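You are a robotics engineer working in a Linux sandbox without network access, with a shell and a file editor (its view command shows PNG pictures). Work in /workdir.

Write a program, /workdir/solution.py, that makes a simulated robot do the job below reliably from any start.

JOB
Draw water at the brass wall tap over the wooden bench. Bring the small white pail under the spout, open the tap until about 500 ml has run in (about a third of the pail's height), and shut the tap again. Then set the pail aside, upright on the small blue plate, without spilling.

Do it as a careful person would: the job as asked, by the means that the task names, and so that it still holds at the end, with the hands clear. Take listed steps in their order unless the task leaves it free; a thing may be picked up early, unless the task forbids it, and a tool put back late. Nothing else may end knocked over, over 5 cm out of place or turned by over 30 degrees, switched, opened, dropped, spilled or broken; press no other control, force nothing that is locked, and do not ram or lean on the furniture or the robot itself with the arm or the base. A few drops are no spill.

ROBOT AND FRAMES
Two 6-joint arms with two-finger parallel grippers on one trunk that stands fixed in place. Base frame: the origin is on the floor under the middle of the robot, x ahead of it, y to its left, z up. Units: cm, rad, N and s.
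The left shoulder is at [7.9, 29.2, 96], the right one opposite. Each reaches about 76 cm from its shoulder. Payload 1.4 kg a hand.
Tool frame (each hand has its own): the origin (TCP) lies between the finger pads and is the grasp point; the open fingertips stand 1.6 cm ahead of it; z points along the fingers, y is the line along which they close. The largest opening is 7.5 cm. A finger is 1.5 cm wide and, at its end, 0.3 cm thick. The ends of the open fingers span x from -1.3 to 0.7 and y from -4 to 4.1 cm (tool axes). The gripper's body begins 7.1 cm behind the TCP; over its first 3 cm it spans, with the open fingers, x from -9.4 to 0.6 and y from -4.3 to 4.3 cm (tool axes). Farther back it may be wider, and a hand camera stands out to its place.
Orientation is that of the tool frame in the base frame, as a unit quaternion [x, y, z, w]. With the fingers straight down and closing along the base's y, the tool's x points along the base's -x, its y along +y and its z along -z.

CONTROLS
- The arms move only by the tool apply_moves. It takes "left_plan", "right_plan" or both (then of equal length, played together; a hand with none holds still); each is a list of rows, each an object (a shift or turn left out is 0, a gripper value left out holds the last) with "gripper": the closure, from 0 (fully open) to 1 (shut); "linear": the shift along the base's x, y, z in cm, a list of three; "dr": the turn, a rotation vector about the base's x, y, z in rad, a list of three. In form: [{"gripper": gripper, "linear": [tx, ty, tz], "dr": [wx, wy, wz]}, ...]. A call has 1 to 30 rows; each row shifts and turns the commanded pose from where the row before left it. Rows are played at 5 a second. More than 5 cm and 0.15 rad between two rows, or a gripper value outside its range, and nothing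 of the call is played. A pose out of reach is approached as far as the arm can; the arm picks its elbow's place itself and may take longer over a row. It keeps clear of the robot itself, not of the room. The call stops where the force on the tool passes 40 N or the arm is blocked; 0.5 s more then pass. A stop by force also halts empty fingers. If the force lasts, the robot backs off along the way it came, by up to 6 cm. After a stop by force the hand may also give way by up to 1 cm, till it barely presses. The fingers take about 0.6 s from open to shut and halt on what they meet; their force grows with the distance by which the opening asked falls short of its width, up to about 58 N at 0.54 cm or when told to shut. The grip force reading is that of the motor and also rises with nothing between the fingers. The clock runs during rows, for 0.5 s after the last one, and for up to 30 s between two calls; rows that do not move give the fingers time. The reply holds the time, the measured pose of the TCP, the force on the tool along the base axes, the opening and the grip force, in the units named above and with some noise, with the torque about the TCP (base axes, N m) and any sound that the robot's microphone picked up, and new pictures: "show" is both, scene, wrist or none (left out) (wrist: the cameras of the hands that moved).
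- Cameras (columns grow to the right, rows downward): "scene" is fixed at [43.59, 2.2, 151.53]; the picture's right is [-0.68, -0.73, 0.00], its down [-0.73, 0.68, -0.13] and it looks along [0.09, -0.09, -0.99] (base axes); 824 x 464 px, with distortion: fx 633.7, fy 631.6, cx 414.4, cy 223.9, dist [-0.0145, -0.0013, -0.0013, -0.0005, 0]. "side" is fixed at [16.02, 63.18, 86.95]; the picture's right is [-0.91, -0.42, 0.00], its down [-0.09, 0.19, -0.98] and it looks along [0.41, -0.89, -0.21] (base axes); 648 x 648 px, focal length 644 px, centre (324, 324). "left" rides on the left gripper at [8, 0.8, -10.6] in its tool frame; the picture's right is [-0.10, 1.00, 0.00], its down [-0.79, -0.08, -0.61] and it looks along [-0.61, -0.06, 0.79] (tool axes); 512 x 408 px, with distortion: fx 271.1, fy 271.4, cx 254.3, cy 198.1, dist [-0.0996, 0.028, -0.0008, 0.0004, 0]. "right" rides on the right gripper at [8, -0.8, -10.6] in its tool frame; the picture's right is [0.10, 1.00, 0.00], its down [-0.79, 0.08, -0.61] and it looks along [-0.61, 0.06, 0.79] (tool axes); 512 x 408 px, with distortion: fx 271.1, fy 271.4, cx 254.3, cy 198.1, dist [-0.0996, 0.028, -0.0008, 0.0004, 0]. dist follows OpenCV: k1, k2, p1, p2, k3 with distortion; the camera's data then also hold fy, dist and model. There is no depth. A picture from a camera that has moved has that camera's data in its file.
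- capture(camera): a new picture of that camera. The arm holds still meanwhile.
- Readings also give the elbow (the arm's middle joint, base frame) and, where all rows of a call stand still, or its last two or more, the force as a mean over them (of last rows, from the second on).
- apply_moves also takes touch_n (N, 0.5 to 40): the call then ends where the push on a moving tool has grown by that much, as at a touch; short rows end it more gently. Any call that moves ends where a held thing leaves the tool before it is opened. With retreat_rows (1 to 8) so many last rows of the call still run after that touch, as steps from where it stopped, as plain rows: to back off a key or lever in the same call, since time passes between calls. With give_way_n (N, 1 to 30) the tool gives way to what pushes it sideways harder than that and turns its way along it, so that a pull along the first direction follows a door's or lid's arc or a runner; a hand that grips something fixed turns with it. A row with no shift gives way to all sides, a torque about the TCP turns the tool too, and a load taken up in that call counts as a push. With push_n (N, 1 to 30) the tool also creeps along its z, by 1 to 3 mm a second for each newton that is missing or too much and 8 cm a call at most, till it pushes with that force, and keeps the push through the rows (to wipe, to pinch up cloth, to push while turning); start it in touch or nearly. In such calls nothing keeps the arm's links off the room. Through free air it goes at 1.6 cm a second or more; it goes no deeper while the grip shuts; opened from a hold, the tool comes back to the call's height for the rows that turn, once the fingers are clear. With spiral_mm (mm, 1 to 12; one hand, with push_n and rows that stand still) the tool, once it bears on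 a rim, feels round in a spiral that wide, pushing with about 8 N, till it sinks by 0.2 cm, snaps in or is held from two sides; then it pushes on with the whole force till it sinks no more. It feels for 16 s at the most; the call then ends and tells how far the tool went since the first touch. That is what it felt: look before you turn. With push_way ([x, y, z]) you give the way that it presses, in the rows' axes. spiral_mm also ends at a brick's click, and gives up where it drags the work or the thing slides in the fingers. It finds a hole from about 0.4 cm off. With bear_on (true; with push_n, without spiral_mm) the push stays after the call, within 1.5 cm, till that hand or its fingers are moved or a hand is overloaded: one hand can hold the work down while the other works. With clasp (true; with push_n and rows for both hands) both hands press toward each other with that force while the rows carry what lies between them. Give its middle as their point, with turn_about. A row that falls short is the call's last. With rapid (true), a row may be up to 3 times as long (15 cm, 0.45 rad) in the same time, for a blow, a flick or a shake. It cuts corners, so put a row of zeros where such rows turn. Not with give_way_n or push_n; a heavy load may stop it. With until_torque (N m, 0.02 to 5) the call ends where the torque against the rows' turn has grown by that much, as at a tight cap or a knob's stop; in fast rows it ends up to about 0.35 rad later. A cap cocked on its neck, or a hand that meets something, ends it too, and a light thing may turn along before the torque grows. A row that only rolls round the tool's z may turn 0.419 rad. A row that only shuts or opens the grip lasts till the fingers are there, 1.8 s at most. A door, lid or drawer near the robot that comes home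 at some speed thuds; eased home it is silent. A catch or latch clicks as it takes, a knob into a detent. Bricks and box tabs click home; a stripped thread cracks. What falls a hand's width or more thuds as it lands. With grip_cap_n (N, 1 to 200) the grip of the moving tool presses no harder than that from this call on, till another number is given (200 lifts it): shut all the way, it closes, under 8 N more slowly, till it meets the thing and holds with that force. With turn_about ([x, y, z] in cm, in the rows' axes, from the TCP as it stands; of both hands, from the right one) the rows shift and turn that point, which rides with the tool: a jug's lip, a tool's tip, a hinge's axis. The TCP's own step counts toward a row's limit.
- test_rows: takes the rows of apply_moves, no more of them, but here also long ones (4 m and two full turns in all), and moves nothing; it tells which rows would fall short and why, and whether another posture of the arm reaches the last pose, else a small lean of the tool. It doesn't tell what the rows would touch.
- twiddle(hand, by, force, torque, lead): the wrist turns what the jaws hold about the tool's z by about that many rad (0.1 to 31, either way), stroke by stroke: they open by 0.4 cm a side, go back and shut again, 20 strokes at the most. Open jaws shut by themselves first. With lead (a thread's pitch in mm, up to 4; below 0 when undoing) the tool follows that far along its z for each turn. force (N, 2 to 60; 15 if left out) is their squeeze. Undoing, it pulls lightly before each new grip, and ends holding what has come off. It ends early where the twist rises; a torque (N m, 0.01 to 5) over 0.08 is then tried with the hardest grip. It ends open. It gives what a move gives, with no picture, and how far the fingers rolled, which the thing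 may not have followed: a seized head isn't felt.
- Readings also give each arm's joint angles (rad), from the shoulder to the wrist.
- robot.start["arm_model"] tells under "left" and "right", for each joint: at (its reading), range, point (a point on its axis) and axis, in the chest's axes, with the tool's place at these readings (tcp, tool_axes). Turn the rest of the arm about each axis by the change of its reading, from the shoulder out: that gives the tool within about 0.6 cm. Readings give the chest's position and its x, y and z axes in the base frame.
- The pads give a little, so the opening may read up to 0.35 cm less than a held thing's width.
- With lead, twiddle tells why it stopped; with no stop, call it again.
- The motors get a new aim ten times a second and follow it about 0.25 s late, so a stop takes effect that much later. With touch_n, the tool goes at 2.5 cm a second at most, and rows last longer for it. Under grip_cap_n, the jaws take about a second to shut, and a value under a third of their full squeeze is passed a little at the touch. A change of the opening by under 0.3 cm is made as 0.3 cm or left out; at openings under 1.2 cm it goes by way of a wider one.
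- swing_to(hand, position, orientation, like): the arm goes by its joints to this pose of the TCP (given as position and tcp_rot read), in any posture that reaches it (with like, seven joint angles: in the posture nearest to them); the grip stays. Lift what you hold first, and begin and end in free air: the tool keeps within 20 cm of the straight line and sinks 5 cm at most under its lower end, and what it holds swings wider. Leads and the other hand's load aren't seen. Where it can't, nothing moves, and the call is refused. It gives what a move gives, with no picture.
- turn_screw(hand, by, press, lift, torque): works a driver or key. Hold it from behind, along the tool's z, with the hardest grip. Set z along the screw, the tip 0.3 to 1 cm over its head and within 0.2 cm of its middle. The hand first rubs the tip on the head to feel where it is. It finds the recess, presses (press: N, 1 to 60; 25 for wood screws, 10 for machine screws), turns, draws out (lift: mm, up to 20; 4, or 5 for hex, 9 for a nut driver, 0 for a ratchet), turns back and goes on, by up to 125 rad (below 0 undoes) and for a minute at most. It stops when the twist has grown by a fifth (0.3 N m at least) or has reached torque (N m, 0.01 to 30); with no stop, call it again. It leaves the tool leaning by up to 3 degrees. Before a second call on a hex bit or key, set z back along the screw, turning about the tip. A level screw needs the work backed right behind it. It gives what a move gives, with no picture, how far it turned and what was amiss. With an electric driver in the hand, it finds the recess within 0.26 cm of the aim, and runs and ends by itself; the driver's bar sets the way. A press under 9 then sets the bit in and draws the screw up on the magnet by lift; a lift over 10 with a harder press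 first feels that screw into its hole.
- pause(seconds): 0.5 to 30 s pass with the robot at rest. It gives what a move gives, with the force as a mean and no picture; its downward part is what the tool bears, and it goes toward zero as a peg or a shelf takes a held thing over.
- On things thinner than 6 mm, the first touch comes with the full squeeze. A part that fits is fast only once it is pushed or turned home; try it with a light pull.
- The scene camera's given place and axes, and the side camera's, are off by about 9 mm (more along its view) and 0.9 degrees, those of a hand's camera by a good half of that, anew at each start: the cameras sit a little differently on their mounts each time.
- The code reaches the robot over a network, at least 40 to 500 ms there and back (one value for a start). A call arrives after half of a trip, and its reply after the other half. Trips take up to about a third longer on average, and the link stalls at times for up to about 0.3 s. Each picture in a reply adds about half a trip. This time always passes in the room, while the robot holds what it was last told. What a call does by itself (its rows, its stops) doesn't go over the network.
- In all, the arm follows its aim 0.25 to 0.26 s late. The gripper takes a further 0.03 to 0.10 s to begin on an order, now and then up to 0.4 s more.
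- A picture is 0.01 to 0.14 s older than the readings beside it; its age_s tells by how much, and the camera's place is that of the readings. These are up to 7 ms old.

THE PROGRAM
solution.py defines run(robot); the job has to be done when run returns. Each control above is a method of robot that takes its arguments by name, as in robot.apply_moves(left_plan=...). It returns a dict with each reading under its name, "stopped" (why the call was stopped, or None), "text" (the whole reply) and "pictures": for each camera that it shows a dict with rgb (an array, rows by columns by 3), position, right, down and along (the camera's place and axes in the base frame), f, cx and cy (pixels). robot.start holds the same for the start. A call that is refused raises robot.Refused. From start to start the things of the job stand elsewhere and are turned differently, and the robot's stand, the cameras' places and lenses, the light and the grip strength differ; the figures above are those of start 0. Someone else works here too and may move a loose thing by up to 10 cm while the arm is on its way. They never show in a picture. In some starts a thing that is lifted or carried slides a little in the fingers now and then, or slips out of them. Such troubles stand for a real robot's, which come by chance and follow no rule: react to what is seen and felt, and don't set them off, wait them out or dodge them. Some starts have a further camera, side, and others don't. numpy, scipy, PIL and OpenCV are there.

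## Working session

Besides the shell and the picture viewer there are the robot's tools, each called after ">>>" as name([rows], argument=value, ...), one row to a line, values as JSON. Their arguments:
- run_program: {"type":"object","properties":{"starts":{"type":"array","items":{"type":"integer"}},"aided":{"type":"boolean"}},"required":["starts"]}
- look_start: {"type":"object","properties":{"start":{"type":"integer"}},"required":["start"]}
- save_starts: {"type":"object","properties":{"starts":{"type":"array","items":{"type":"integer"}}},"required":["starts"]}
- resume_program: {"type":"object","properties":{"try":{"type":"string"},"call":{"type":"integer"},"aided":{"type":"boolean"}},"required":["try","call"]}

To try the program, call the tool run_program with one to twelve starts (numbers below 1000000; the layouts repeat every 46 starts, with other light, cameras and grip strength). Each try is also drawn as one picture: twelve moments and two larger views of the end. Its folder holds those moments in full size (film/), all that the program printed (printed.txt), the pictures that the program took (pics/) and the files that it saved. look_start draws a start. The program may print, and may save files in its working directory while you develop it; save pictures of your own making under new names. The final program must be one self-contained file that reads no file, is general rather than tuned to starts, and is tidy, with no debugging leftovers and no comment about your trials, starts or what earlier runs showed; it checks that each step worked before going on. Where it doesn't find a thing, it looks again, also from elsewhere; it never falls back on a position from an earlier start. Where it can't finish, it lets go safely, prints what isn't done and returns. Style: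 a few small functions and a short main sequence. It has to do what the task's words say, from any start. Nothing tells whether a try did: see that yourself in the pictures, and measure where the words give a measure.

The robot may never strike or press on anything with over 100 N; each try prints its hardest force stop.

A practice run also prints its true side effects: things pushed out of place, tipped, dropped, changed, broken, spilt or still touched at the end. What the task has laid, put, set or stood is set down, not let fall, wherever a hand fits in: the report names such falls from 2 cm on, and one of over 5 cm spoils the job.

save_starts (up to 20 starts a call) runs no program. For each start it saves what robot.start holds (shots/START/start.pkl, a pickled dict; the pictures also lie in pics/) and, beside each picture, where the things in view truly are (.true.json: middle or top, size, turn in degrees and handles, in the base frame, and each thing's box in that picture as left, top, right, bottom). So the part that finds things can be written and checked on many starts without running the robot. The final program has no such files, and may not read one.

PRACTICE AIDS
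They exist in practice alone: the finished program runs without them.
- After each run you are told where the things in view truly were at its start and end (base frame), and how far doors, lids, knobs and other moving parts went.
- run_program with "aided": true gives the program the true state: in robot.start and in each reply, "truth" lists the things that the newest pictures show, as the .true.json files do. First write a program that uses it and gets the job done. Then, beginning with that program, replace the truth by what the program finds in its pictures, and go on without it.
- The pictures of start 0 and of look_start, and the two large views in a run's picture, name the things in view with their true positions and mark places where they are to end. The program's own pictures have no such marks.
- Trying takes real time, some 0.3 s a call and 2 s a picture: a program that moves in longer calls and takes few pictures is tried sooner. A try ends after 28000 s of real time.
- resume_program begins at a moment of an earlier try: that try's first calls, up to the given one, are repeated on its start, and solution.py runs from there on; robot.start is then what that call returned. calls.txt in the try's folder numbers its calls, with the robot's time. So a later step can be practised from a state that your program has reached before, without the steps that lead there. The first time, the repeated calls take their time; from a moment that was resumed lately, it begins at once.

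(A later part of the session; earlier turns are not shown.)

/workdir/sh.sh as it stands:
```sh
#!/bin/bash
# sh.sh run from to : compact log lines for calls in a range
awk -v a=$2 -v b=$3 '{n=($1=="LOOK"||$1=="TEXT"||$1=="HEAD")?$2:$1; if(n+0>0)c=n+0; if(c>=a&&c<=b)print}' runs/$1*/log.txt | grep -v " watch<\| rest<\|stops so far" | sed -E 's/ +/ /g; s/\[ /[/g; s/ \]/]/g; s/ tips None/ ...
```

```bash
cd /workdir && ./sh.sh 031_start4 1 12 220; echo; ./sh.sh 031_start2 4 148 200 | sed -E 's/ F \[[^]]*\]//' | cut -c1-170
```

```text
LOOK 3 right t5.4 survey<_run_code {'tap': 0.97, 'plate': 1.0, 'pail': 0.79} fix [0.4 -0.59 1.46] [-0.8 -1.66 -2.96]
 head 0.2 (true 0.0) plate [58.03 7.21] true [58.5, 7.9, 46.2] pail [59.3 -21.17 52.03] lean 0.6 true [58.1, -20.8, 52.0] 0
 5 r grip 6 -> 6.0 0.1
 6 r t14.2 take<fetch to [58.12 -26.27 68.02] err [-0.14 0.32 0.75] [-0.4 -0.9 0.4] F [-7.5, -0.4, 3.4] w 6.0 el 1.405 ht 13/28 lag [-0. -0.2 -0.6 0.3 0.6 -0.4]
LOOK 7 right t15.1 take<fetch {'tap': 0.26, 'plate': 0.14, 'pail': 0.79} fix [-0.22 -0.64 0.52] [0.62 -0.37 -2.96]
 pail [57.45 -21.8 52.15] lean 0.8 true [58.1, -20.8, 52.0] 0
 8 r t17.7 take<fetch to [56.49 -26.58 63.04] err [0.03 0.08 -0.16] [0.2 0.7 -0.4] F [-7.5, 0.5, 5.0] w 6.0 el 1.41 ht 13/27 lag [-0.1 -0.3 -0.5 0. -0.2 0.]
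LOOK 9 right t18.6 take<fetch {'tap': 0.16, 'plate': 0.0, 'pail': 0.17} fix [-0.2 -0.64 0.54] [0.57 -0.4 -2.96]
 
TROUBLE the pail is not where it was

 5 r grip 6 -> 5.99 0.1
 6 r t14.1 take<fetch to [45.9 -26.13 68.6] err [-0.21 0.18 0.26] [-0.4 0. 0.2] w 5.99 el 2.019 ht 34/27 lag [0.2 -0.1 -0.2 0.2 -0.4 0.2]
LOOK 7 right t15.0 take<fetch {'tap': 0.24, 'plate': 0.52, 'pail': 0.94} fix [0.11 0.01 1.01] [-0.08 -2.27 0.5] tips [0.14 0.23 -0.13]
 plate [42.53 3.55] true [42.6, 4.6, 46.2] pail [45.73 -20.28 52.14] lean 1.2 true [45.6, -20.1, 52.0] 0
 8 r t17.5 take<fetch to [45.58 -25.47 62.61] err [0.43 -0.24 0.12] [-0.2 -0.7 0.2] w 5.99 el 1.932 ht 35/26 lag [-0.3 0.2 -0.4 0.3 0.2 -0.]
LOOK 9 right t18.4 take<fetch {'tap': 0.21, 'plate': 0.35, 'pail': 0.75} fix [0.05 0.17 0.9] [0.03 -2.54 1.4] tips [0.19 0.22 -0.21]
 plate [42. 3.73] true [42.6, 4.6, 46.2] pail [45.54 -19.89 52.17] lean 1.2 true [45.6, -20.1, 52.0] 0
 10 r t22.6 take<fetch to [50.08 -24.7 55.57] err [-0.1 -0.06 -0.15] [0.2 0.2 -0.1] w 5.99 el 1.883 ht 29/55 lag [-0.2 0.2 -0.2 0.1 -0.1 0.3]
 11 r grip 0 -> 0.95 56.7
 12 r t25.4 take<fetch to [50.05 -24.69 57.01] err [-1.15 0.07 -1.28] [-0.4 1.8 0.1] w 0.95 el 1.93 ht 30/54 lag [1.1 -0.1 1.3 0.4 -1.8 -0.1]
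 13 r t26.9 take<fetch to [50.05 -24.69 57.01] err [0.05 0.04 -0.] [-0.1 -0.2 0.1] w 0.95 el 1.93 ht 29/56 lag [1.1 -0.1 1.3 0.6 -1.7 -0.2]
 14 r t28.4 carry<fetch to [48.74 -23.77 57.01] err [0.11 -0.16 0.02] [0.4 0.4 -0.9] w 0.95 el 1.965 ht 32/56 lag [1. 0. 1.3 0.2 -2. 0.7]
 15 r t30.1 carry<fetch to [47.36 -22.87 57.01] err [0.04 -0.07 0.08] [0.1 -0. 0.2] w 0.95 el 2.004 ht 37/56 lag [0.9 0.1 1.2 0.3 -2. 0.5]
 16 r t31.6 carry<fetch to [46.07 -21.59 57.05] err [0.07 -0.08 0.16] [0.2 -0. 0.2] w 0.95 el 2.032 ht 41/56 lag [0.9 0.2 1. 0.2 -1.9 0.3]
 17 r t33.2 carry<fetch to [44.71 -20.21 57.01] err [0.18 0.06 0.25] [-0. -0.4 -0.3] w 0.95 el 2.063 ht 44/56 lag [0.7 0.1 0.8 0.4 -1.5 0.6]
 18 r t34.9 carry<fetch to [43.57 -18.44 57.65] err [0. -0.15 -0.22] [0.1 0.1 -0.1] w 0.95 el 2.087 ht 49/56 lag [0.7 0.3 1. 0.4 -1.6 0.8]
 19 r t36.6 carry<fetch to [42.21 -16.7 58.04] err [-0.13 0.04 0.04] [-0.2 0. 0.2] w 0.95 el 2.129 ht 54/56 lag [0.8 0.2 1. 0.7 -1.5 0.5]
 20 r t39.7 set_down<fetch to [42.08 -16.64 53.71] err [1.28 0.51 1.96] [1.7 -1.6 0.5] w 0.95 el 1.997 ht 54/58 lag [-0.5 -0.3 -1. -1. 0.1 -0.]
 21 r t41.2 let_go<set_down<fetch to [43.36 -16.13 55.67] err [0.09 0.05 0.08] [0.2 -0.2 -0.1] w 0.95 el 1.995 ht 54/59 lag [-0.1 -0.1 -0.1 -0.2 0.2 0.1]
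 22 r grip 4 -> 4.05 0.0
 23 r t44.6 let_go<set_down<fetch to [40.37 -20.27 62.68] err [-0.46 0.11 -0.65] [-0.4 0.8 -0.1] w 4.05 el 2.321 ht 54/58 lag [0.3 -0.2 0.6 0.1 -0.7 0.1]
 24 r grip 7.5 -> 7.51 0.0
 27 l grip 6 -> 5.99 0.0
 28 l t56.2 take<fetch to [38.61 -8.55 69.33] err [0.34 0.2 0.53] [-0.4 -0.8 0.5] w 5.99 el 1.55 ht -58/29 lag [-0.2 -0.1 -0.5 -0.1 0.3 -0.5]
LOOK 29 left t57.1 take<fetch {'tap': 0.51, 'plate': 0.0, 'pail': 0.92} fix [-0.27 -0.71 1.13] [-2.07 -3.09 -1.38] tips [-1.21 0.5 0.67]
 head 0.1 (true 0.0) pail [38.58 -12.92 52.4] lean 2.6 true [38.3, -13.1, 52.0] 0
 30 l t60.2 take<fetch to [40.56 -7.36 62.91] err [-0.11 -0.41 -0.04] [-0.7 0.1 -1.] w 5.99 el 1.288 ht -56/23 lag [-0.1 0.3 -0.5 0.6 0.2 0.5]
LOOK 31 left t61.2 take<fetch {'tap': 0.39, 'plate': 0.09, 'pail': 0.85} fix [-0.12 -0.77 1.1] [-1.83 -3.01 -1.27] tips [-1.16 0.54 0.66]
 pail [38.92 -13.08 52.36] lean 2.0 true [38.3, -13.1, 52.0] 0
 32 l t65.9 take<fetch to [44.98 -9.46 55.53] err [-0.06 0.19 -0.17] [0.5 0.8 0.3] w 5.99 el 1.4 ht -47/53 lag [-0.1 0.2 -0.3 -0.1 -0.2 0.2]
 33 l grip 0 -> 0.92 56.9
 34 l t68.7 take<fetch to [44.91 -9.34 56.93] err [-0.67 0.84 -1.5] [1.1 0.2 -0.] w 0.92 el 1.459 ht -47/53 lag [0.7 -0.8 1.5 -1.1 -0.2 0.]
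 35 l t70.2 take<fetch to [44.91 -9.34 56.93] err [-0.29 0.22 -0.34] [0.7 0.8 -0.1] w 0.92 el 1.457 ht -48/52 lag [1. -1.1 1.8 -1.8 -1. 0.1]
 36 l t71.7 take<fetch to [44.89 -9.4 58.48] err [0.11 0.04 -0.15] [0.5 0.3 0.1] w 0.92 el 1.496 ht -48/53 lag [0.9 -1.1 2. -2.3 -1.3 0.]
 37 l t73.2 carry<fill to [45.16 -7.3 58.64] err [-0.12 -0.02 0.08] [-0.4 0.4 0.7] w 0.92 el 1.585 ht -49/54 lag [1. -1.1 1.9 -1.9 -1.6 -0.7]
 38 l t74.8 carry<fill to [45.33 -5.23 58.94] err [0. -0.08 0.04] [-0.2 0.3 -0.] w 0.92 el 1.651 ht -50/54 lag [1. -1. 1.9 -1.8 -1.8 -0.7]
 39 l t76.3 carry<fill to [45.85 -3.36 58.96] err [0.08 -0.12 0.06] [-0.1 -0.1 -0.3] w 0.92 el 1.684 ht -50/54 lag [0.9 -0.9 1.8 -1.7 -1.7 -0.3]
 40 l t77.8 carry<fill to [46.38 -1.41 58.94] err [-0.05 -0.05 0.06] [0.1 0.1 -0.1] w 0.92 el 1.728 ht -49/54 lag [0.9 -0.8 1.8 -1.7 -1.8 -0.3]
 41 l t79.3 carry<fill to [47.14 0.22 58.97] err [-0.14 0.01 -0.01] [-0.1 0.1 0.1] w 0.92 el 1.747 ht -48/54 lag [1.1 -0.8 1.8 -1.5 -1.9 -0.3]
 42 l t80.8 carry<fill to [47.94 1.9 58.94] err [0.18 -0.12 0.09] [0. -0.2 0.1] w 0.92 el 1.749 ht -46/54 lag [0.9 -0.7 1.7 -1.5 -1.8 -0.5]
 43 l t82.5 carry<fill to [48.71 3.31 58.89] err [-0.15 0.14 0.04] [0.1 -0.4 0.] w 0.92 el 1.742 ht -45/51 lag [1.1 -0.9 1.6 -1.6 -1.4 -0.5]
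 44 l t84.2 carry<fill to [49.27 4.83 58.79] err [0.01 -0.11 0.1] [-0.4 -0.3 -0.5] w 0.92 el 1.702 ht -45/47 lag [1. -0.7 1.5 -1.1 -1.1 0.1]
 45 l t86.4 hold<carry<fill to [51.02 7.16 59.05] err [-0.03 -0.13 -0.02] [-0.2 0.2 -0.] w 0.92 el 1.613 ht -37/40 lag [1.1 -0.6 1.6 -0.8 -1.4 0.1]
LOOK 47 right t90.0 hold<carry<fill {'tap': 0.82, 'plate': 0.46, 'pail': 0.71} fix [-0.31 0.42 1.] [1.05 -1.63 0.61]
 head 0.0 (true 0.0) plate [42.48 4.46] true [42.6, 4.6, 46.2] pail [45.78 3.64 55.41] lean 11.7 true [45.3, 3.0, 56.0] 13
 48 l t92.2 hold<carry<fill to [50.62 5.82 60.16] err [0.05 0.32 -0.09] [0.3 0. 0.] w 0.92 el 1.597 ht -35/38 lag [1. -0.9 1.6 -1.1 -1.4 0.]
LOOK 49 right t93.1 hold<carry<fill {'tap': 0.83, 'plate': 0.46, 'pail': 0.69} fix [-0.3 0.41 1.] [1.05 -1.62 0.61]
 head 0.1 (true 0.0) plate [42.5 4.44] true [42.6, 4.6, 46.2] pail [45.58 3.14 56.3] lean 14.4 true [45.1, 2.5, 56.9] 15
 50 l t95.7 hold<carry<fill to [51.92 4.89 60.53] err [0.11 0.01 0.87] [0.2 0.3 -0.6] w 0.92 el 1.41 ht -29/32 lag [0.9 -0.9 0.7 -1.2 -1.7 0.5]
 51 l t97.0 hold<carry<fill to [51.92 4.89 60.53] err [0.19 -0.07 0.19] [-0. -0.2 0.1] w 0.92 el 1.403 ht -28/33 lag [0.7 -0.9 0.6 -1.2 -1.5 0.4]
LOOK 52 right t98.0 hold<carry<fill {'tap': 0.81, 'plate': 0.45, 'pail': 0.69} fix [-0.32 0.44 0.96] [1.05 -1.64 0.6]
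 head 0.3 (true 0.0) plate [42.51 4.46] true [42.6, 4.6, 46.2] pail [46.88 1.39 57.11] lean 18.7 true [46.5, 1.1, 57.4] 20
 53 l t100.6 hold<carry<fill to [53.43 3.78 59.5] err [0.43 -0.25 0.28] [-0. -1.2 0.3] w 0.92 el 1.405 ht -26/41 lag [0.2 -0.6 0.3 -1.1 -0.3 0.1]
LOOK 54 right t101.5 hold<carry<fill {'tap': 0.77, 'plate': 0.5, 'pail': 0.68} fix [-0.42 0.42 1.01] [1.02 -1.65 0.6]
 head 0.6 (true 0.0) plate [42.43 4.42] true [42.6, 4.6, 46.2] pail [49.18 -0.42 56.08] lean 11.1 true [48.9, -0.6, 56.2] 13
 55 l t103.9 hold<carry<fill to [54.55 2.8 58.55] err [-0.16 0.1 -0.12] [0.3 0.7 0.1] w 0.92 el 1.389 ht -26/45 lag [0.4 -0.7 0.4 -1.3 -1. -0.]
LOOK 56 right t104.8 hold<carry<fill {'tap': 0.82, 'plate': 0.5, 'pail': 0.64} fix [-0.29 0.5 0.89] [1.02 -1.64 0.58]
 head 0.8 (true 0.0) plate [42.52 4.39] true [42.6, 4.6, 46.2] pail [50.21 -1.45 54.81] lean 6.4 true [49.7, -1.6, 55.0] 8
 57 l t107.4 hold<carry<fill to [55.31 1.98 58.95] err [0.24 -0.2 -0.03] [-0.1 -0.4 0.] w 0.92 el 1.398 ht -26/51 lag [0.2 -0.5 0.4 -1.1 -0.6 -0.1]
LOOK 59 right t109.7 hold<carry<fill {'tap': 0.86, 'plate': 0.5, 'pail': 0.64} fix [-0.61 0.59 1.24] [0.95 -1.71 0.61]
 head 1.2 (true 0.0) plate [42.42 4.56] true [42.6, 4.6, 46.2] pail [51.38 -2.91 55.7] lean 1.0 true [51.3, -3.1, 55.6] 2
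 60 l t112.5 hold<fill to [56.38 1.2 59.62] err [-0.05 -0.21 -0.06] [-0.4 0.4 0.2] w 0.92 el 1.419 ht -31/59 lag [0.2 -0.3 0.5 -0.8 -1. -0.3]
 61 l t114.6 hold<fill to [57.16 0.59 60.43] err [-0.21 0.13 -0.28] [0.1 0.8 -0.] w 0.92 el 1.421 ht -35/65 lag [0.4 -0.4 0.8 -0.9 -1.8 -0.3]
LOOK 62 right t115.5 hold<fill {'tap': 0.87, 'plate': 0.67, 'pail': 0.58} fix [-0.5 0.62 1.08] [0.9 -1.73 0.64]
 head 1.5 (true 0.0) plate [42.52 4.46] true [42.6, 4.6, 46.2] pail [52.62 -4.5 57.59] lean 14.4 true [52.6, -4.3, 57.0] 13
 63 r grip 4.5 -> 4.51 0.1
 64 r t120.8 draw<fill to [48.97 -5.7 74.62] err [0.25 -0.12 0.02] [-0.1 0.3 0.2] w 4.51 el 2.126 ht -0/70 lag [0.2 -0.1 0. -0.1 -0.4 -0.5]
LOOK 65 right t121.7 draw<fill {'tap': 0.76} fix [-0.1 0.35 0.9] [-0.43 -3.2 -0.51] tips [0.16 0.22 -0.19]
 head 1.3 (true 0.0) 
 66 r t123.4 draw<fill to [52.14 -5.28 73.8] err [-0.12 0.33 0.2] [0.6 -0.6 -0.2] w 4.51 el 1.997 ht 1/69 lag [0.3 -0.4 -0.2 -0.9 0.3 -0.3]
LOOK 67 right t124.3 draw<fill {'tap': 0.65} fix [-0.31 0.46 0.92] [-0.6 -3.67 -0.1] tips [0.15 0.2 -0.19]
 head 1.4 (true 0.0) 
 68 r t126.4 draw<fill to [55.94 -5.39 73.48] err [0.12 -0.01 0.26] [-0. -0.6 0.1] w 4.51 el 1.834 ht 0/69 lag [0.2 -0.4 -0.4 -0.9 0.8 -0.4]
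 69 r grip 0 -> 1.0 56.9
 70 r t130.0 draw<fill to [56.46 -6.96 73.67] err [0.2 0.18 -0.14] [1.3 0.1 -1.7] w 1.0 el 1.922 ht 31/69 lag [0. -0.8 -0.2 -2.5 -0.4 1.1]
 HEAD 71 130.9 30.5
 75 r t141.6 draw<fill to [56.09 -3.66 73.67] err [-0.17 -1.11 0.1] [-3.3 1.2 2.] w 1.05 el 1.763 ht -5/68 lag [0.2 0.3 -0.3 1.3 -0. -1.2]
 76 r t142.9 draw<fill to [56.05 -5.2 73.67] err [-0.03 0.17 0.01] [-1.1 0.3 -1.6] w 1.0 el 1.806 ht -1/68 lag [0.2 0.2 -0.3 2.4 -0.1 0.4]
 77 r grip 4 -> 4.02 0.0
 78 r t146.8 let_go<draw<fill to [50.29 -4.86 79.58] err [0.25 0.27 -0.97] [2.8 0.1 0.8] w 4.02 el 2.079 ht 0/68 lag [0. -0.1 0.6 -0.1 -0. -0.4]
 79 r grip 7.5 -> 7.51 0.1
LOOK 81 right t152.5 fill {'tap': 0.9, 'plate': 0.64, 'pail': 0.64} fix [-0.69 0.54 1.25] [0.84 -1.77 0.62]
 head 1.4 (true -0.0) plate [42.37 4.49] true [42.6, 4.6, 46.2] pail [51.91 -3.92 56.37] lean 13.0 true [52.0, -3.7, 55.8] 11
LEVEL 11.399999999999991 284.9999999999998 276.4061398441294 (np.float32(0.08957696), np.float64(3.300000000000002))
 82 l t154.5 hold<fill to [57.52 1.16 59.6] err [-0.76 0.31 -1.01] [1.1 1.1 0.] w 0.97 el 1.391 ht -35/63 lag [1.7 -1.2 2.9 -3.4 -3.8 -0.4]
 83 l t155.9 hold<fill to [57.52 1.16 59.6] err [-0.39 0.11 -0.73] [0.7 0.9 -0.3] w 0.97 el 1.375 ht -35/64 lag [2.1 -1.3 3.7 -4.1 -4.7 -0.1]
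 84 l t157.2 hold<fill to [57.52 1.16 59.6] err [-0.17 0.16 -0.55] [0.4 0.6 -0.1] w 0.97 el 1.374 ht -35/64 lag [2.3 -1.5 4.2 -4.5 -5.4 -0.]
LOOK 85 right t158.1 hold<fill {'tap': 0.91, 'plate': 0.75, 'pail': 0.63} fix [-0.56 0.59 1.09] [0.87 -1.78 0.61]
 head 1.6 (true -0.0) plate [42.53 4.48] true [42.6, 4.6, 46.2] pail [52.48 -4.2 56.88] lean 13.6 true [52.8, -3.6, 55.8] 11
 86 r grip 4.5 -> 4.51 0.1
 87 r t163.4 draw<fill to [49.04 -5.7 74.68] err [0.18 -0.21 0.51] [-0. 0.1 0.4] w 4.51 el 2.14 ht 0/70 lag [0.2 0.1 0.1 -0.3 -0.5 -0.3]
LOOK 88 right t164.3 draw<fill {'tap': 0.69} fix [-0.22 0.33 0.88] [-0.24 -3.33 -0.4] tips [0.17 0.2 -0.19]
 head 1.7 (true -0.0) 
 89 r t165.8 draw<fill to [52.25 -5.26 73.82] err [-0.09 0.28 0.41] [0.6 -1.2 -0.1] w 4.51 el 1.993 ht 1/70 lag [0.3 -0.2 -0.4 -0.8 0.7 -0.2]
LOOK 90 right t166.7 draw<fill {'tap': 0.62} fix [-0.33 0.42 0.97] [-0.45 -3.27 -0.05] tips [0.14 0.24 -0.17]
 head 1.6 (true -0.0) 
 91 r t168.7 draw<fill to [55.96 -5.34 73.42] err [0.03 0.18 0.08] [0.1 -0.3 -0.] w 4.51 el 1.826 ht 0/69 lag [0.3 -0.4 -0.4 -0.9 1. -0.1]
 92 r grip 0 -> 1.0 57.1
 93 r t172.2 draw<fill to [56.39 -6.94 73.45] err [0.21 0.13 -0.17] [1.1 0.1 -1.3] w 1.0 el 1.922 ht 31/69 lag [0.1 -0.6 -0.2 -2.2 -0.1 1.2]
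 HEAD 94 173.2 30.5
 97 r t181.2 draw<fill to [56.03 -3.58 73.45] err [-0.19 -1.17 0.1] [-3.4 1.4 1.9] w 1.05 el 1.754 ht -5/68 lag [0.3 0.6 -0.3 1.6 -0.1 -0.8]
 98 r t182.4 draw<fill to [55.99 -5.13 73.45] err [0. 0.17 0.04] [-1.3 0. -1.3] w 1.0 el 1.799 ht -2/69 lag [0.3 0.4 -0.3 2.9 -0. 0.6]
 99 r grip 4 -> 4.02 0.0
 100 r t185.9 let_go<draw<fill to [50.24 -4.38 79.28] err [0.14 -0.07 -0.93] [0.9 -0.1 0.2] w 4.02 el 2.08 ht 1/68 lag [0.2 -0.1 0.7 0. -0.3 -0.4]
 101 r grip 7.5 -> 7.51 0.1
LOOK 103 right t191.2 fill {'tap': 0.9, 'plate': 0.66, 'pail': 0.66} fix [-0.68 0.53 1.26] [0.84 -1.77 0.59]
 head 1.8 (true -0.0) plate [42.4 4.52] true [42.6, 4.6, 46.2] pail [52.45 -3.67 56.21] lean 12.3 true [52.6, -3.3, 55.5] 10
LEVEL 8.799999999999983 504.9999999999993 473.42642898874624 (np.float32(0.093095735), np.float64(5.150000000000004))
 104 l t193.4 hold<fill to [56.89 1.83 58.45] err [0.16 0.01 0.] [-0.7 -1.1 0.1] w 0.97 el 1.379 ht -33/61 lag [2.3 -1.7 4.5 -4. -5.2 -0.2]
 105 l t195.2 hold<fill to [56.59 2.15 58.19] err [-0.08 0.18 0.] [0.4 -0.3 -0.2] w 0.97 el 1.393 ht -30/57 lag [2.4 -1.9 4.5 -4.3 -5.1 0.]
 106 l t196.7 hold<fill to [56.28 2.45 57.96] err [-0.15 0.29 0.04] [0.5 -0.1 -0.1] w 0.97 el 1.393 ht -28/54 lag [2.5 -2.2 4.5 -4.6 -5.1 0.2]
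 107 l t198.2 hold<fill to [55.95 2.75 57.75] err [-0.11 0.18 0.1] [0.1 -0.3 0.3] w 0.97 el 1.382 ht -25/51 lag [2.7 -2.4 4.4 -4.4 -4.9 -0.1]
LOOK 108 right t199.1 hold<fill {'tap': 0.92, 'plate': 0.46, 'pail': 0.63} fix [-0.74 0.49 1.3] [0.88 -1.77 0.59]
 head 1.7 (true -0.0) plate [42.3 4.53] true [42.6, 4.6, 46.2] pail [51.62 -1.74 54.47] lean 0.6 true [51.6, -1.8, 54.3] 2
 109 l t201.1 hold<fill to [55.77 1.96 58.63] err [-0.48 0.36 -0.73] [1.3 0.8 -0.1] w 0.97 el 1.382 ht -25/50 lag [3.1 -2.7 5.1 -5.8 -5.7 -0.]
 110 l t202.4 hold<fill to [55.77 1.96 58.63] err [-0.49 0.26 -0.73] [1. 1.2 0.2] w 0.97 el 1.377 ht -26/50 lag [3.6 -3. 5.9 -6.8 -7. -0.2]
 111 l t203.7 hold<fill to [55.77 1.96 58.63] err [-0.01 -0.06 -0.19] [0.1 0.7 0.] w 0.97 el 1.368 ht -26/51 lag [3.7 -2.9 6. -6.9 -7.7 -0.2]
LOOK 112 right t204.6 hold<fill {'tap': 0.86, 'plate': 0.46, 'pail': 0.7} fix [-0.76 0.49 1.38] [0.87 -1.76 0.6]
 head 1.6 (true -0.0) plate [42.33 4.59] true [42.6, 4.6, 46.2] pail [51.37 -2.82 55.08] lean 0.7 true [51.3, -2.9, 54.9] 2
 113 l t206.9 hold<carry<serve to [55.28 2.28 58.25] err [0.25 -0.29 0.25] [-0.7 -0.9 0.4] w 0.95 el 1.368 ht -27/49 lag [3.4 -2.6 5.8 -6.3 -6.7 -0.5]
 114 l t208.4 hold<carry<serve to [54.81 2.66 58.07] err [0.22 -0.19 0.59] [-0.6 -0.6 0.] w 0.95 el 1.374 ht -28/46 lag [3.2 -2.4 5.2 -5.8 -6. -0.5]
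 115 l t209.7 hold<carry<serve to [54.81 2.66 58.07] err [0.1 -0.06 0.44] [-0.4 -0. -0.2] w 0.95 el 1.374 ht -28/46 lag [3.1 -2.4 4.8 -5.4 -5.9 -0.2]
LOOK 116 right t210.6 hold<carry<serve {'tap': 0.9, 'plate': 0.4, 'pail': 0.7} fix [-0.89 0.39 1.36] [0.92 -1.75 0.59]
 head 1.4 (true -0.0) plate [42.17 4.52] true [42.6, 4.6, 46.2] pail [49.98 -2.12 55.04] lean 4.6 true [50.1, -2.1, 55.0] 6
 117 l t212.8 hold<carry<serve to [54.42 3.21 58.63] err [0.13 -0.08 -0.03] [-0.3 -0.3 0.2] w 0.95 el 1.377 ht -28/44 lag [3. -2.3 4.8 -5.2 -5.5 -0.4]
 118 l t214.3 hold<carry<serve to [53.94 3.82 58.74] err [-0.06 0.01 0.1] [-0.3 0.1 0.1] w 0.95 el 1.388 ht -28/41 lag [3. -2.3 4.7 -4.9 -5.5 -0.4]
LOOK 119 right t215.2 hold<carry<serve {'tap': 0.84, 'plate': 0.35, 'pail': 0.72} fix [-0.75 0.45 1.32] [0.91 -1.74 0.58]
 head 1.5 (true -0.0) plate [42.33 4.56] true [42.6, 4.6, 46.2] pail [48.71 -0.33 55.14] lean 10.6 true [48.7, -0.5, 55.2] 12
 120 l t217.5 hold<carry<serve to [53.34 4.23 59.25] err [0.21 -0.06 0.27] [-0.2 -0.6 -0.1] w 0.95 el 1.389 ht -29/38 lag [2.8 -2.3 4.4 -4.8 -4.9 -0.3]
 121 l t219.0 hold<carry<serve to [52.79 4.64 59.67] err [0.02 -0.05 0.15] [-0.1 0. -0.1] w 0.95 el 1.372 ht -29/34 lag [2.8 -2.2 4.3 -4.8 -4.8 -0.1]
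 122 l t220.5 hold<carry<serve to [52.24 5.04 60.1] err [0.17 -0.06 0.21] [-0.5 -0.6 0.3] w 0.95 el 1.363 ht -29/32 lag [2.6 -2.2 4.1 -4.4 -4.2 -0.4]
LOOK 123 right t221.4 hold<carry<serve {'tap': 0.92, 'plate': 0.3, 'pail': 0.61} fix [-0.69 0.45 1.29] [0.92 -1.73 0.57]
 head 1.5 (true -0.0) plate [42.31 4.55] true [42.6, 4.6, 46.2] pail [46.73 1.5 56.68] lean 19.4 true [46.7, 1.1, 56.9] 20
 124 l t223.6 hold<carry<serve to [51.71 5.49 60.28] err [0.12 -0.04 0.24] [0.5 0.2 0.] w 0.95 el 1.463 ht -32/34 lag [2.5 -2.1 3.8 -4.9 -4.3 -0.4]
 125 l t225.2 hold<carry<serve to [50.99 6.02 60.23] err [-0. 0.01 0.03] [-0.2 0.7 0.2] w 0.95 el 1.567 ht -36/37 lag [2.5 -2.1 3.7 -4.8 -4.8 -0.5]
LOOK 126 right t226.1 hold<carry<serve {'tap': 0.95, 'plate': 0.29, 'pail': 0.69} fix [-0.39 0.55 1.1] [0.88 -1.75 0.58]
 head 1.4 (true -0.0) pail [45.58 2.71 56.5] lean 14.5 true [45.2, 2.2, 56.9] 15
 127 l t228.6 carry<serve to [50.36 6.32 60.2] err [0.28 -0.21 0.27] [0.2 0.1 0.2] w 0.95 el 1.696 ht -38/44 lag [2.3 -1.9 3.5 -5.1 -4.8 -0.8]
 128 l t230.5 carry<serve to [49.73 6.61 60.24] err [0.38 -0.25 0.56] [-0.3 0. 0.3] w 0.95 el 1.806 ht -40/51 lag [1.9 -1.6 2.9 -4.8 -4.8 -1.1]
 129 l t231.8 carry<serve to [49.73 6.61 60.24] err [0.03 -0.01 0.19] [-0.2 -0.3 -0.3] w 0.95 el 1.819 ht -40/51 lag [1.8 -1.6 2.7 -4.6 -4.5 -0.9]
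 130 l t233.1 carry<serve to [48.6 7.21 60.03] err [-0. -0.01 -0.05] [0. 0.2 0.1] w 0.95 el 1.859 ht -43/51 lag [1.8 -1.6 2.8 -4.8 -4.5 -1.]
 131 l t234.4 carry<serve to [47.44 7.81 59.64] err [0.12 -0.02 0.16] [-0.5 -0.1 0.3] w 0.95 el 1.902 ht -45/52 lag [1.7 -1.6 2.6 -4.5 -4.1 -1.2]
 132 l t235.7 hold<serve to [47.5 7.8 58.97] err [-0.32 0.15 -0.13] [0. 0.3 -0.2] w 0.95 el 1.89 ht -45/51 lag [2. -1.7 2.8 -4.5 -4.4 -1.]
 133 l t237.0 hold<serve to [47.44 7.81 58.14] err [0.1 -0.03 0.03] [-0.3 0. 0.] w 0.95 el 1.857 ht -45/51 lag [1.9 -1.7 2.7 -4.2 -4.4 -1.]
LOOK 135 right t240.2 hold<serve {'tap': 0.52, 'plate': 0.68, 'pail': 0.73} fix [-0.22 0.29 0.85] [1.46 -1.33 0.57]
 head 1.5 (true -0.0) plate [42.53 4.54] true [42.6, 4.6, 46.2] pail [41.96 3.73 55.34] lean 1.2 true [42.1, 4.0, 54.9] 1
 136 l t242.4 hold<serve to [47.8 8.19 57.58] err [-0.19 -0.18 0.12] [0.1 0.3 -0.5] w 0.95 el 1.843 ht -45/51 lag [2.1 -1.5 2.6 -4.3 -4.7 -0.6]
 137 l t243.7 hold<serve to [48.05 8.6 56.99] err [-0.06 -0.03 -0.17] [-0.1 0.1 -0.2] w 0.95 el 1.817 ht -44/51 lag [2.2 -1.5 2.8 -4.1 -4.8 -0.5]
LOOK 138 right t244.6 hold<serve {'tap': 0.51, 'plate': 0.71, 'pail': 0.61} fix [-0.38 0.24 0.9] [1.46 -1.31 0.59]
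 head 1.5 (true -0.0) plate [42.38 4.51] true [42.6, 4.6, 46.2] pail [42.45 4.52 53.94] lean 1.0 true [42.7, 4.9, 53.5] 1
 139 l t247.9 set_down<serve to [48.02 8.55 54.32] err [0.25 -0.31 1.55] [-2.3 0.5 -0.4] w 0.95 el 1.766 ht -45/52 lag [1.8 -1.3 1.2 -1.9 -5.1 -0.3]
 140 l t250.0 let_go<set_down<serve to [48.27 8.24 55.87] err [0.09 0.19 0.01] [-0.2 0.4 0.1] w 0.95 el 1.765 ht -45/52 lag [-0.1 -0.2 -0. 0.2 -0.4 -0.1]
 141 l grip 4 -> 4.05 0.1
 142 l t253.4 let_go<set_down<serve to [45.03 11.75 63.29] err [-0.64 0.19 -1.17] [0.6 1.4 0.3] w 4.05 el 2.147 ht -45/52 lag [0.3 -0.2 1.1 -0.2 -1.1 -0.3]
 143 l grip 7.5 -> 7.51 0.0
LOOK 145 right t259.1 serve {'tap': 0.52, 'plate': 0.69, 'pail': 0.85} fix [-0.41 0.22 0.88] [1.48 -1.31 0.58]
 head 1.6 (true -0.0) plate [42.43 4.47] true [42.7, 4.6, 46.2] pail [43.35 5.03 52.49] lean 1.3 true [42.9, 4.6, 52.7] 0
LEVEL 457.0171004380757 (np.float32(0.113427475), np.float64(5.0000000000000036))
LOOK 148 left t267.6 serve<_run_code {'tap': 0.81, 'plate': 0.61, 'pail': 0.81} fix [-1.32 -0.1 1.24] [-1.68 -4.62 -1.62]
 head 1.7 (true -0.0) plate [42.11 5.36] true [42.7, 4.6, 46.2] pail [42.42 5.1 53.07] lean 1.2 true [42.9, 4.6, 52.7] 0
LEVEL 478.91338530191695 (np.float32(0.10433951), np.float64(5.200000000000004))
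```

View /workdir/runs/031_start2/film.png

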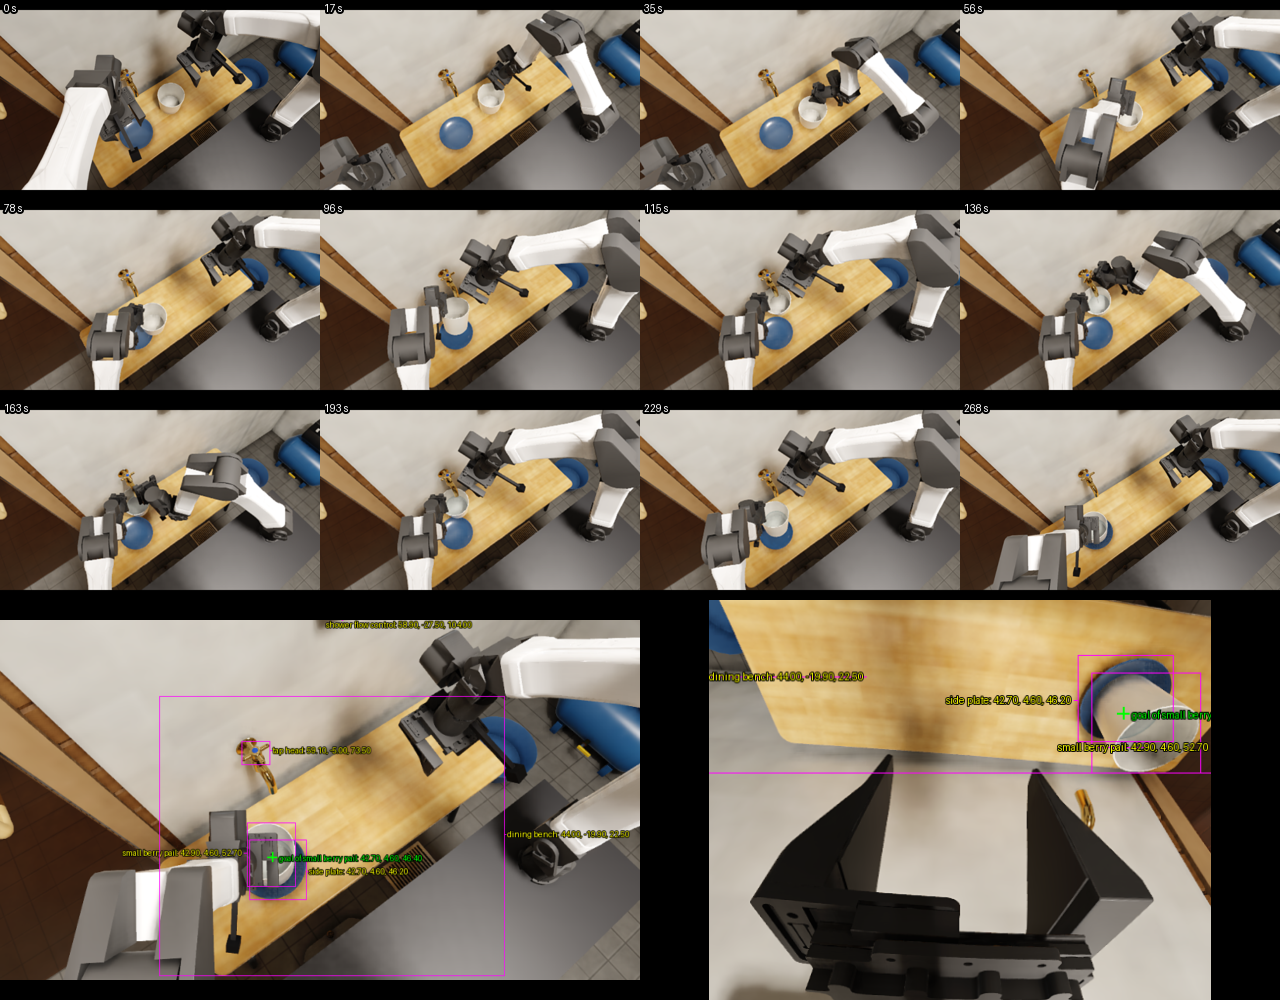

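```bash
cd /workdir && cat p1.py
```

```text
"""Draw about 500 ml at the wall tap into the pail, and stand the pail on the plate.

The left hand carries the pail by its rim; the right hand works the tap and lends its camera.
Lengths are in cm, angles in degrees, poses are 4x4 matrices in the base frame.
"""
from contextlib import suppress

import cv2
import numpy as np
from numpy.linalg import inv, norm
from scipy.ndimage import map_coordinates
from scipy.optimize import least_squares
from scipy.spatial.transform import Rotation

BENCH_Z, WELL_Z, PLATE_Z, TAP_Z = 45.0, 45.8, 47.3, 74.2    # bench top, plate well and rim, tap cross
PAIL_HEIGHT, RIM_RADIUS, BASE_RADIUS, INNER_RADIUS, PLATE_RADIUS = 14.0, 6.92, 5.6, 5.45, 8.9
SPOUT = np.array([-4.9, 0.0, -11.6])                         # outlet, from the middle of the tap's cross
EDGE, RIDGE = ((-1, 1.0), (1, -1.0)), ((-2, -0.5), (0, 1.0), (2, -0.5))   # (offset, weight) across a line


class Trouble(Exception):
    """A step did not work."""


def frame(shift=(0, 0, 0), turn=(0, 0, 0)):
    """The pose with this position and rotation vector."""
    pose = np.eye(4)
    pose[:3, :3], pose[:3, 3] = Rotation.from_rotvec(np.radians(turn)).as_matrix(), shift
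    return pose


def turn_of(pose):
    return np.degrees(Rotation.from_matrix(pose[:3, :3]).as_rotvec())


def bearing(way):
    return np.degrees(np.arctan2(way[1], way[0]))


def cylinder(a, b, radius, turns=False):
    """Points round both ends of a cylinder; the fourth column marks parts that turn with their thing."""
    axis = np.subtract(b, a) + [0, 0, 1e-9]
    across = np.linalg.svd([axis])[2][1:]
    angles = np.linspace(0, 2 * np.pi, 64, endpoint=False)
    ring = radius * np.c_[np.cos(angles), np.sin(angles)] @ across
    return np.c_[np.r_[ring + a, ring + b], np.full(128, turns)]


def tap_parts():
    bend = [(0, 0, -5.1), (-2.8, 0, -5.1), (-4.2, 0, -5.95), (-4.9, 0, -8.1), SPOUT]
    rods = np.array([(1, 0, 0), (0, 1, 0), (-1, 0, 0), (0, -1, 0)])
    return ([cylinder(a, b, 1.03) for a, b in zip(bend, bend[1:])]
            + [cylinder((0, 0, -4.9), (5.6, 0, -4.9), 1.2), cylinder((5.6, 0, -4.9), (5.8, 0, -4.9), 2.9)]
            + [cylinder((0, 0, a), (0, 0, b), r) for a, b, r in ((-6.5, -2.85, 1.5), (-3, 0, 0.95), (-0.9, 0.5, 1.2))]
            + [cylinder(a * rod, b * rod, r, True) for rod in rods for a, b, r in ((0, 3.45, 0.4), (3, 3.25, 0.58))])


# ---------------------------------------------------------------- seeing

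class Thing:
    """A shape to look for: its state (position, rotation vector) and how far each of these six may be off."""

    def __init__(self, name, parts, profile, state, doubt):
        self.name, self.parts, self.profile = name, parts, profile
        self.state, self.doubt = np.array(state, float), np.array(doubt, float)

    @property
    def at(self):
        return self.state[:3]

    def place(self, points, state):
        turned = Rotation.from_rotvec(np.radians(state[3:])).apply(points[:, :3])
        return state[:3] + np.where(points[:, 3:] > 0.5, turned, points[:, :3])


class View:
    """A picture, freed of distortion, with a map for each thing of how much its pixels look like that thing."""

    def __init__(self, picture, camera):
        self.camera = camera
        self.focal, self.centre = np.array([picture["f"], picture["fy"]]), np.array([picture["cx"], picture["cy"]])
        lens = np.r_[np.c_[np.diag(self.focal), self.centre], [[0, 0, 1]]]
        rgb = cv2.undistort(picture["rgb"].astype(np.float32), lens, np.array(picture["dist"], float))
        rgb = cv2.GaussianBlur(rgb, (0, 0), 0.7) + 20
        rgb /= np.median(rgb[rgb[..., 2] >= np.percentile(rgb[..., 2], 85)], axis=0)
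        log = np.log(rgb)
        self.light, warmth = log.mean(2), log[..., :2].mean(2) - log[..., 2]
        ridge = cv2.morphologyEx(rgb[..., 2], cv2.MORPH_TOPHAT, np.ones((9, 9)))
        brass = np.clip((warmth + 0.25 * np.minimum(self.light, 0)) / 0.4, 0, 1)
        self.cues = {"tap": np.where(self.light < -0.6, cv2.morphologyEx(brass, cv2.MORPH_CLOSE, np.ones((15, 15))), brass),
                     "plate": np.clip(0.5 - warmth / 0.6, 0, 1) * (cv2.erode(warmth, np.ones((9, 9))) < -0.15),
                     "pail": np.tanh(ridge / 0.12) * (self.light > -0.6),
                     "water": -self.light - warmth}

    def pixels(self, points, camera=None):
        camera = self.camera if camera is None else camera
        local = (points - camera[:3, 3]) @ camera[:3, :3]
        return local[..., :2] / np.maximum(local[..., 2:], 1) * self.focal + self.centre

    def response(self, name, profile, pixels, normals, width):
        """How well lines through these pixels, lying across these normals, match a profile."""
        cue = cv2.GaussianBlur(self.cues[name], (0, 0), width / 2)
        return sum(weight * map_coordinates(cue, np.moveaxis(pixels + offset * width * normals, -1, 0)[::-1],
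                                            order=1, mode="nearest") for offset, weight in profile)

    def outline(self, thing, state):
        """Points along a thing's silhouette, in its own frame, and their outward normals in the picture."""
        covered, points, normals = np.zeros(self.light.shape, np.float32), [], []
        for part in thing.parts:
            pixels = self.pixels(thing.place(part, state))
            hull = cv2.convexHull(pixels.astype(np.float32), returnPoints=False)[:, 0]
            cv2.fillConvexPoly(covered, pixels[hull].round().astype(np.int32), 1)
            hull = np.r_[hull, hull[0]]
            sides = np.diff(pixels[hull], axis=0)
            length = np.r_[0, np.cumsum(norm(sides, axis=1))]
            along = np.arange(0.1, length[-1], max(2.5, length[-1] / 150))
            points.append(np.transpose([np.interp(along, length, column) for column in part[hull].T]))
            sides = sides[np.searchsorted(length, along) - 1]
            normals.append(sides[:, ::-1] * [1, -1] / norm(sides, axis=1)[:, None])
        points, normals = np.vstack(points), np.vstack(normals)
        beside = self.pixels(thing.place(points, state)) + 2 * normals
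        free = map_coordinates(covered, beside.T[::-1], order=0) == 0
        return points[free], normals[free]

    def search(self, thing):
        """The state, on a grid round the expected one, at which a thing's outline matches best."""
        points, normals = self.outline(thing, thing.state)
        some = slice(None, None, max(1, len(points) // 60))
        distance = norm(thing.at - self.camera[:3, 3])
        step = max(0.5, distance / 70)
        shifts = np.stack(np.meshgrid(*[np.linspace(-reach, reach, int(2 * reach / step) | 1)
                                        for reach in thing.doubt[:3] + 3.5]), -1).reshape(-1, 1, 3)
        pixels = self.pixels(thing.place(points[some], thing.state) + shifts)
        score = self.response(thing.name, thing.profile, pixels, normals[some], 250 * step / distance).sum(1)
        return thing.state + np.r_[shifts[score.argmax(), 0], 0, 0, 0]

    def trace(self, thing, state, camera, reach):
        """Outline points whose line is found within reach pixels, and their share of the outline in the picture."""
        points, normals = self.outline(thing, state)
        pixels, offsets = self.pixels(thing.place(points, state), camera), np.arange(-reach, reach + 0.1, 0.2)
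        tried = pixels[:, None] + offsets[:, None] * normals[:, None]
        response = self.response(thing.name, thing.profile, tried, normals[:, None], 1.4)
        best = response.argmax(1)
        shown = np.all((pixels > 0) & (pixels < self.light.shape[::-1]), axis=1)
        found = shown & (response.max(1) > 0.15) & (best > 0) & (best < len(offsets) - 1)
        return (points[found], normals[found], tried[found, best[found]]), found.mean() / max(shown.mean(), 0.7)


def fit(view, camera, things, states, doubt):
    """Adjust the camera's pose and the things' states till the outlines lie on the picture's lines."""
    expected = np.r_[np.zeros(6), np.ravel([thing.state for thing in things])]
    doubt = np.r_[doubt, np.ravel([thing.doubt for thing in things])]
    values = np.ravel(states)

    def misfit(values, traces, slack):
        offset, *states = values.reshape(-1, 6)
        moved = camera @ frame(offset[:3], offset[3:])
        gaps = [((view.pixels(thing.place(points, state), moved) - pixels) * normals).sum(1)
                for thing, state, (points, normals, pixels) in zip(things, states, traces)]
        return np.r_[slack * np.arctan(np.concatenate(gaps) / slack) / 1.5, (values - expected) / doubt]

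    for reach in (11, 8, 5, 3, 2, 2):
        offset, *states = values.reshape(-1, 6)
        view.camera = camera @ frame(offset[:3], offset[3:])
        traces, shares = zip(*[view.trace(thing, state, view.camera, reach) for thing, state in zip(things, states)])
        values = least_squares(misfit, values, args=(traces, reach / 2), x_scale="jac", max_nfev=8).x
    view.traces = traces
    return values.reshape(-1, 6), shares[-1]


def recognise(view, things, doubt):
    """Find those things that the picture shows, and update their states and the view's camera."""
    camera, seen, states = view.camera, [], np.zeros((1, 6))
    view.shares = {}
    for thing in things:
        trial, share = fit(view, camera, seen + [thing], np.r_[states, [view.search(thing)]], doubt)
        view.shares[thing.name] = round(share, 2)
        if share > (0.3 if thing.name == "plate" else 0.45):
            seen, states = seen + [thing], trial
        view.camera = camera @ frame(states[0, :3], states[0, 3:])
    for thing, state in zip(seen, states[1:]):
        thing.state = state
    return seen


def gauge(view, pail):
    """The water in the pail in ml, from the line that it draws on the far wall."""
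    pose, flare = frame(pail.at, pail.state[3:]), (RIM_RADIUS - BASE_RADIUS) / PAIL_HEIGHT
    eye, levels = (inv(pose) @ view.camera)[:3, 3], np.arange(1, 11, 0.05)[:, None]
    angles = np.radians(bearing(-eye) + np.arange(-75, 76))
    outward = np.array([np.cos(angles), np.sin(angles)])
    slant = pose[2, :2] @ outward / pose[2, 2]
    radius = (INNER_RADIUS + flare * levels) / (1 + flare * slant)
    wall = np.dstack([radius * outward[0], radius * outward[1], levels - PAIL_HEIGHT - radius * slant])
    mouth = wall + (eye - wall) * wall[..., 2:] / (wall[..., 2:] - eye[2])
    pixels = view.pixels(wall @ pose[:3, :3].T + pail.at)
    cue = cv2.blur(map_coordinates(view.cues["water"], pixels.T[::-1], order=1).T, (9, 5))
    steps = np.where(norm(mouth, axis=2)[:-12] < RIM_RADIUS - 0.6, cue[:-12] - cue[12:], 0)
    score = np.median(steps, axis=1)
    level = levels[score.argmax() + 6, 0]
    view.water = score.max(), level
    return np.pi * (INNER_RADIUS + flare * level / 2) ** 2 * (level - 0.5) if score.max() > 0.04 else 0.0
```

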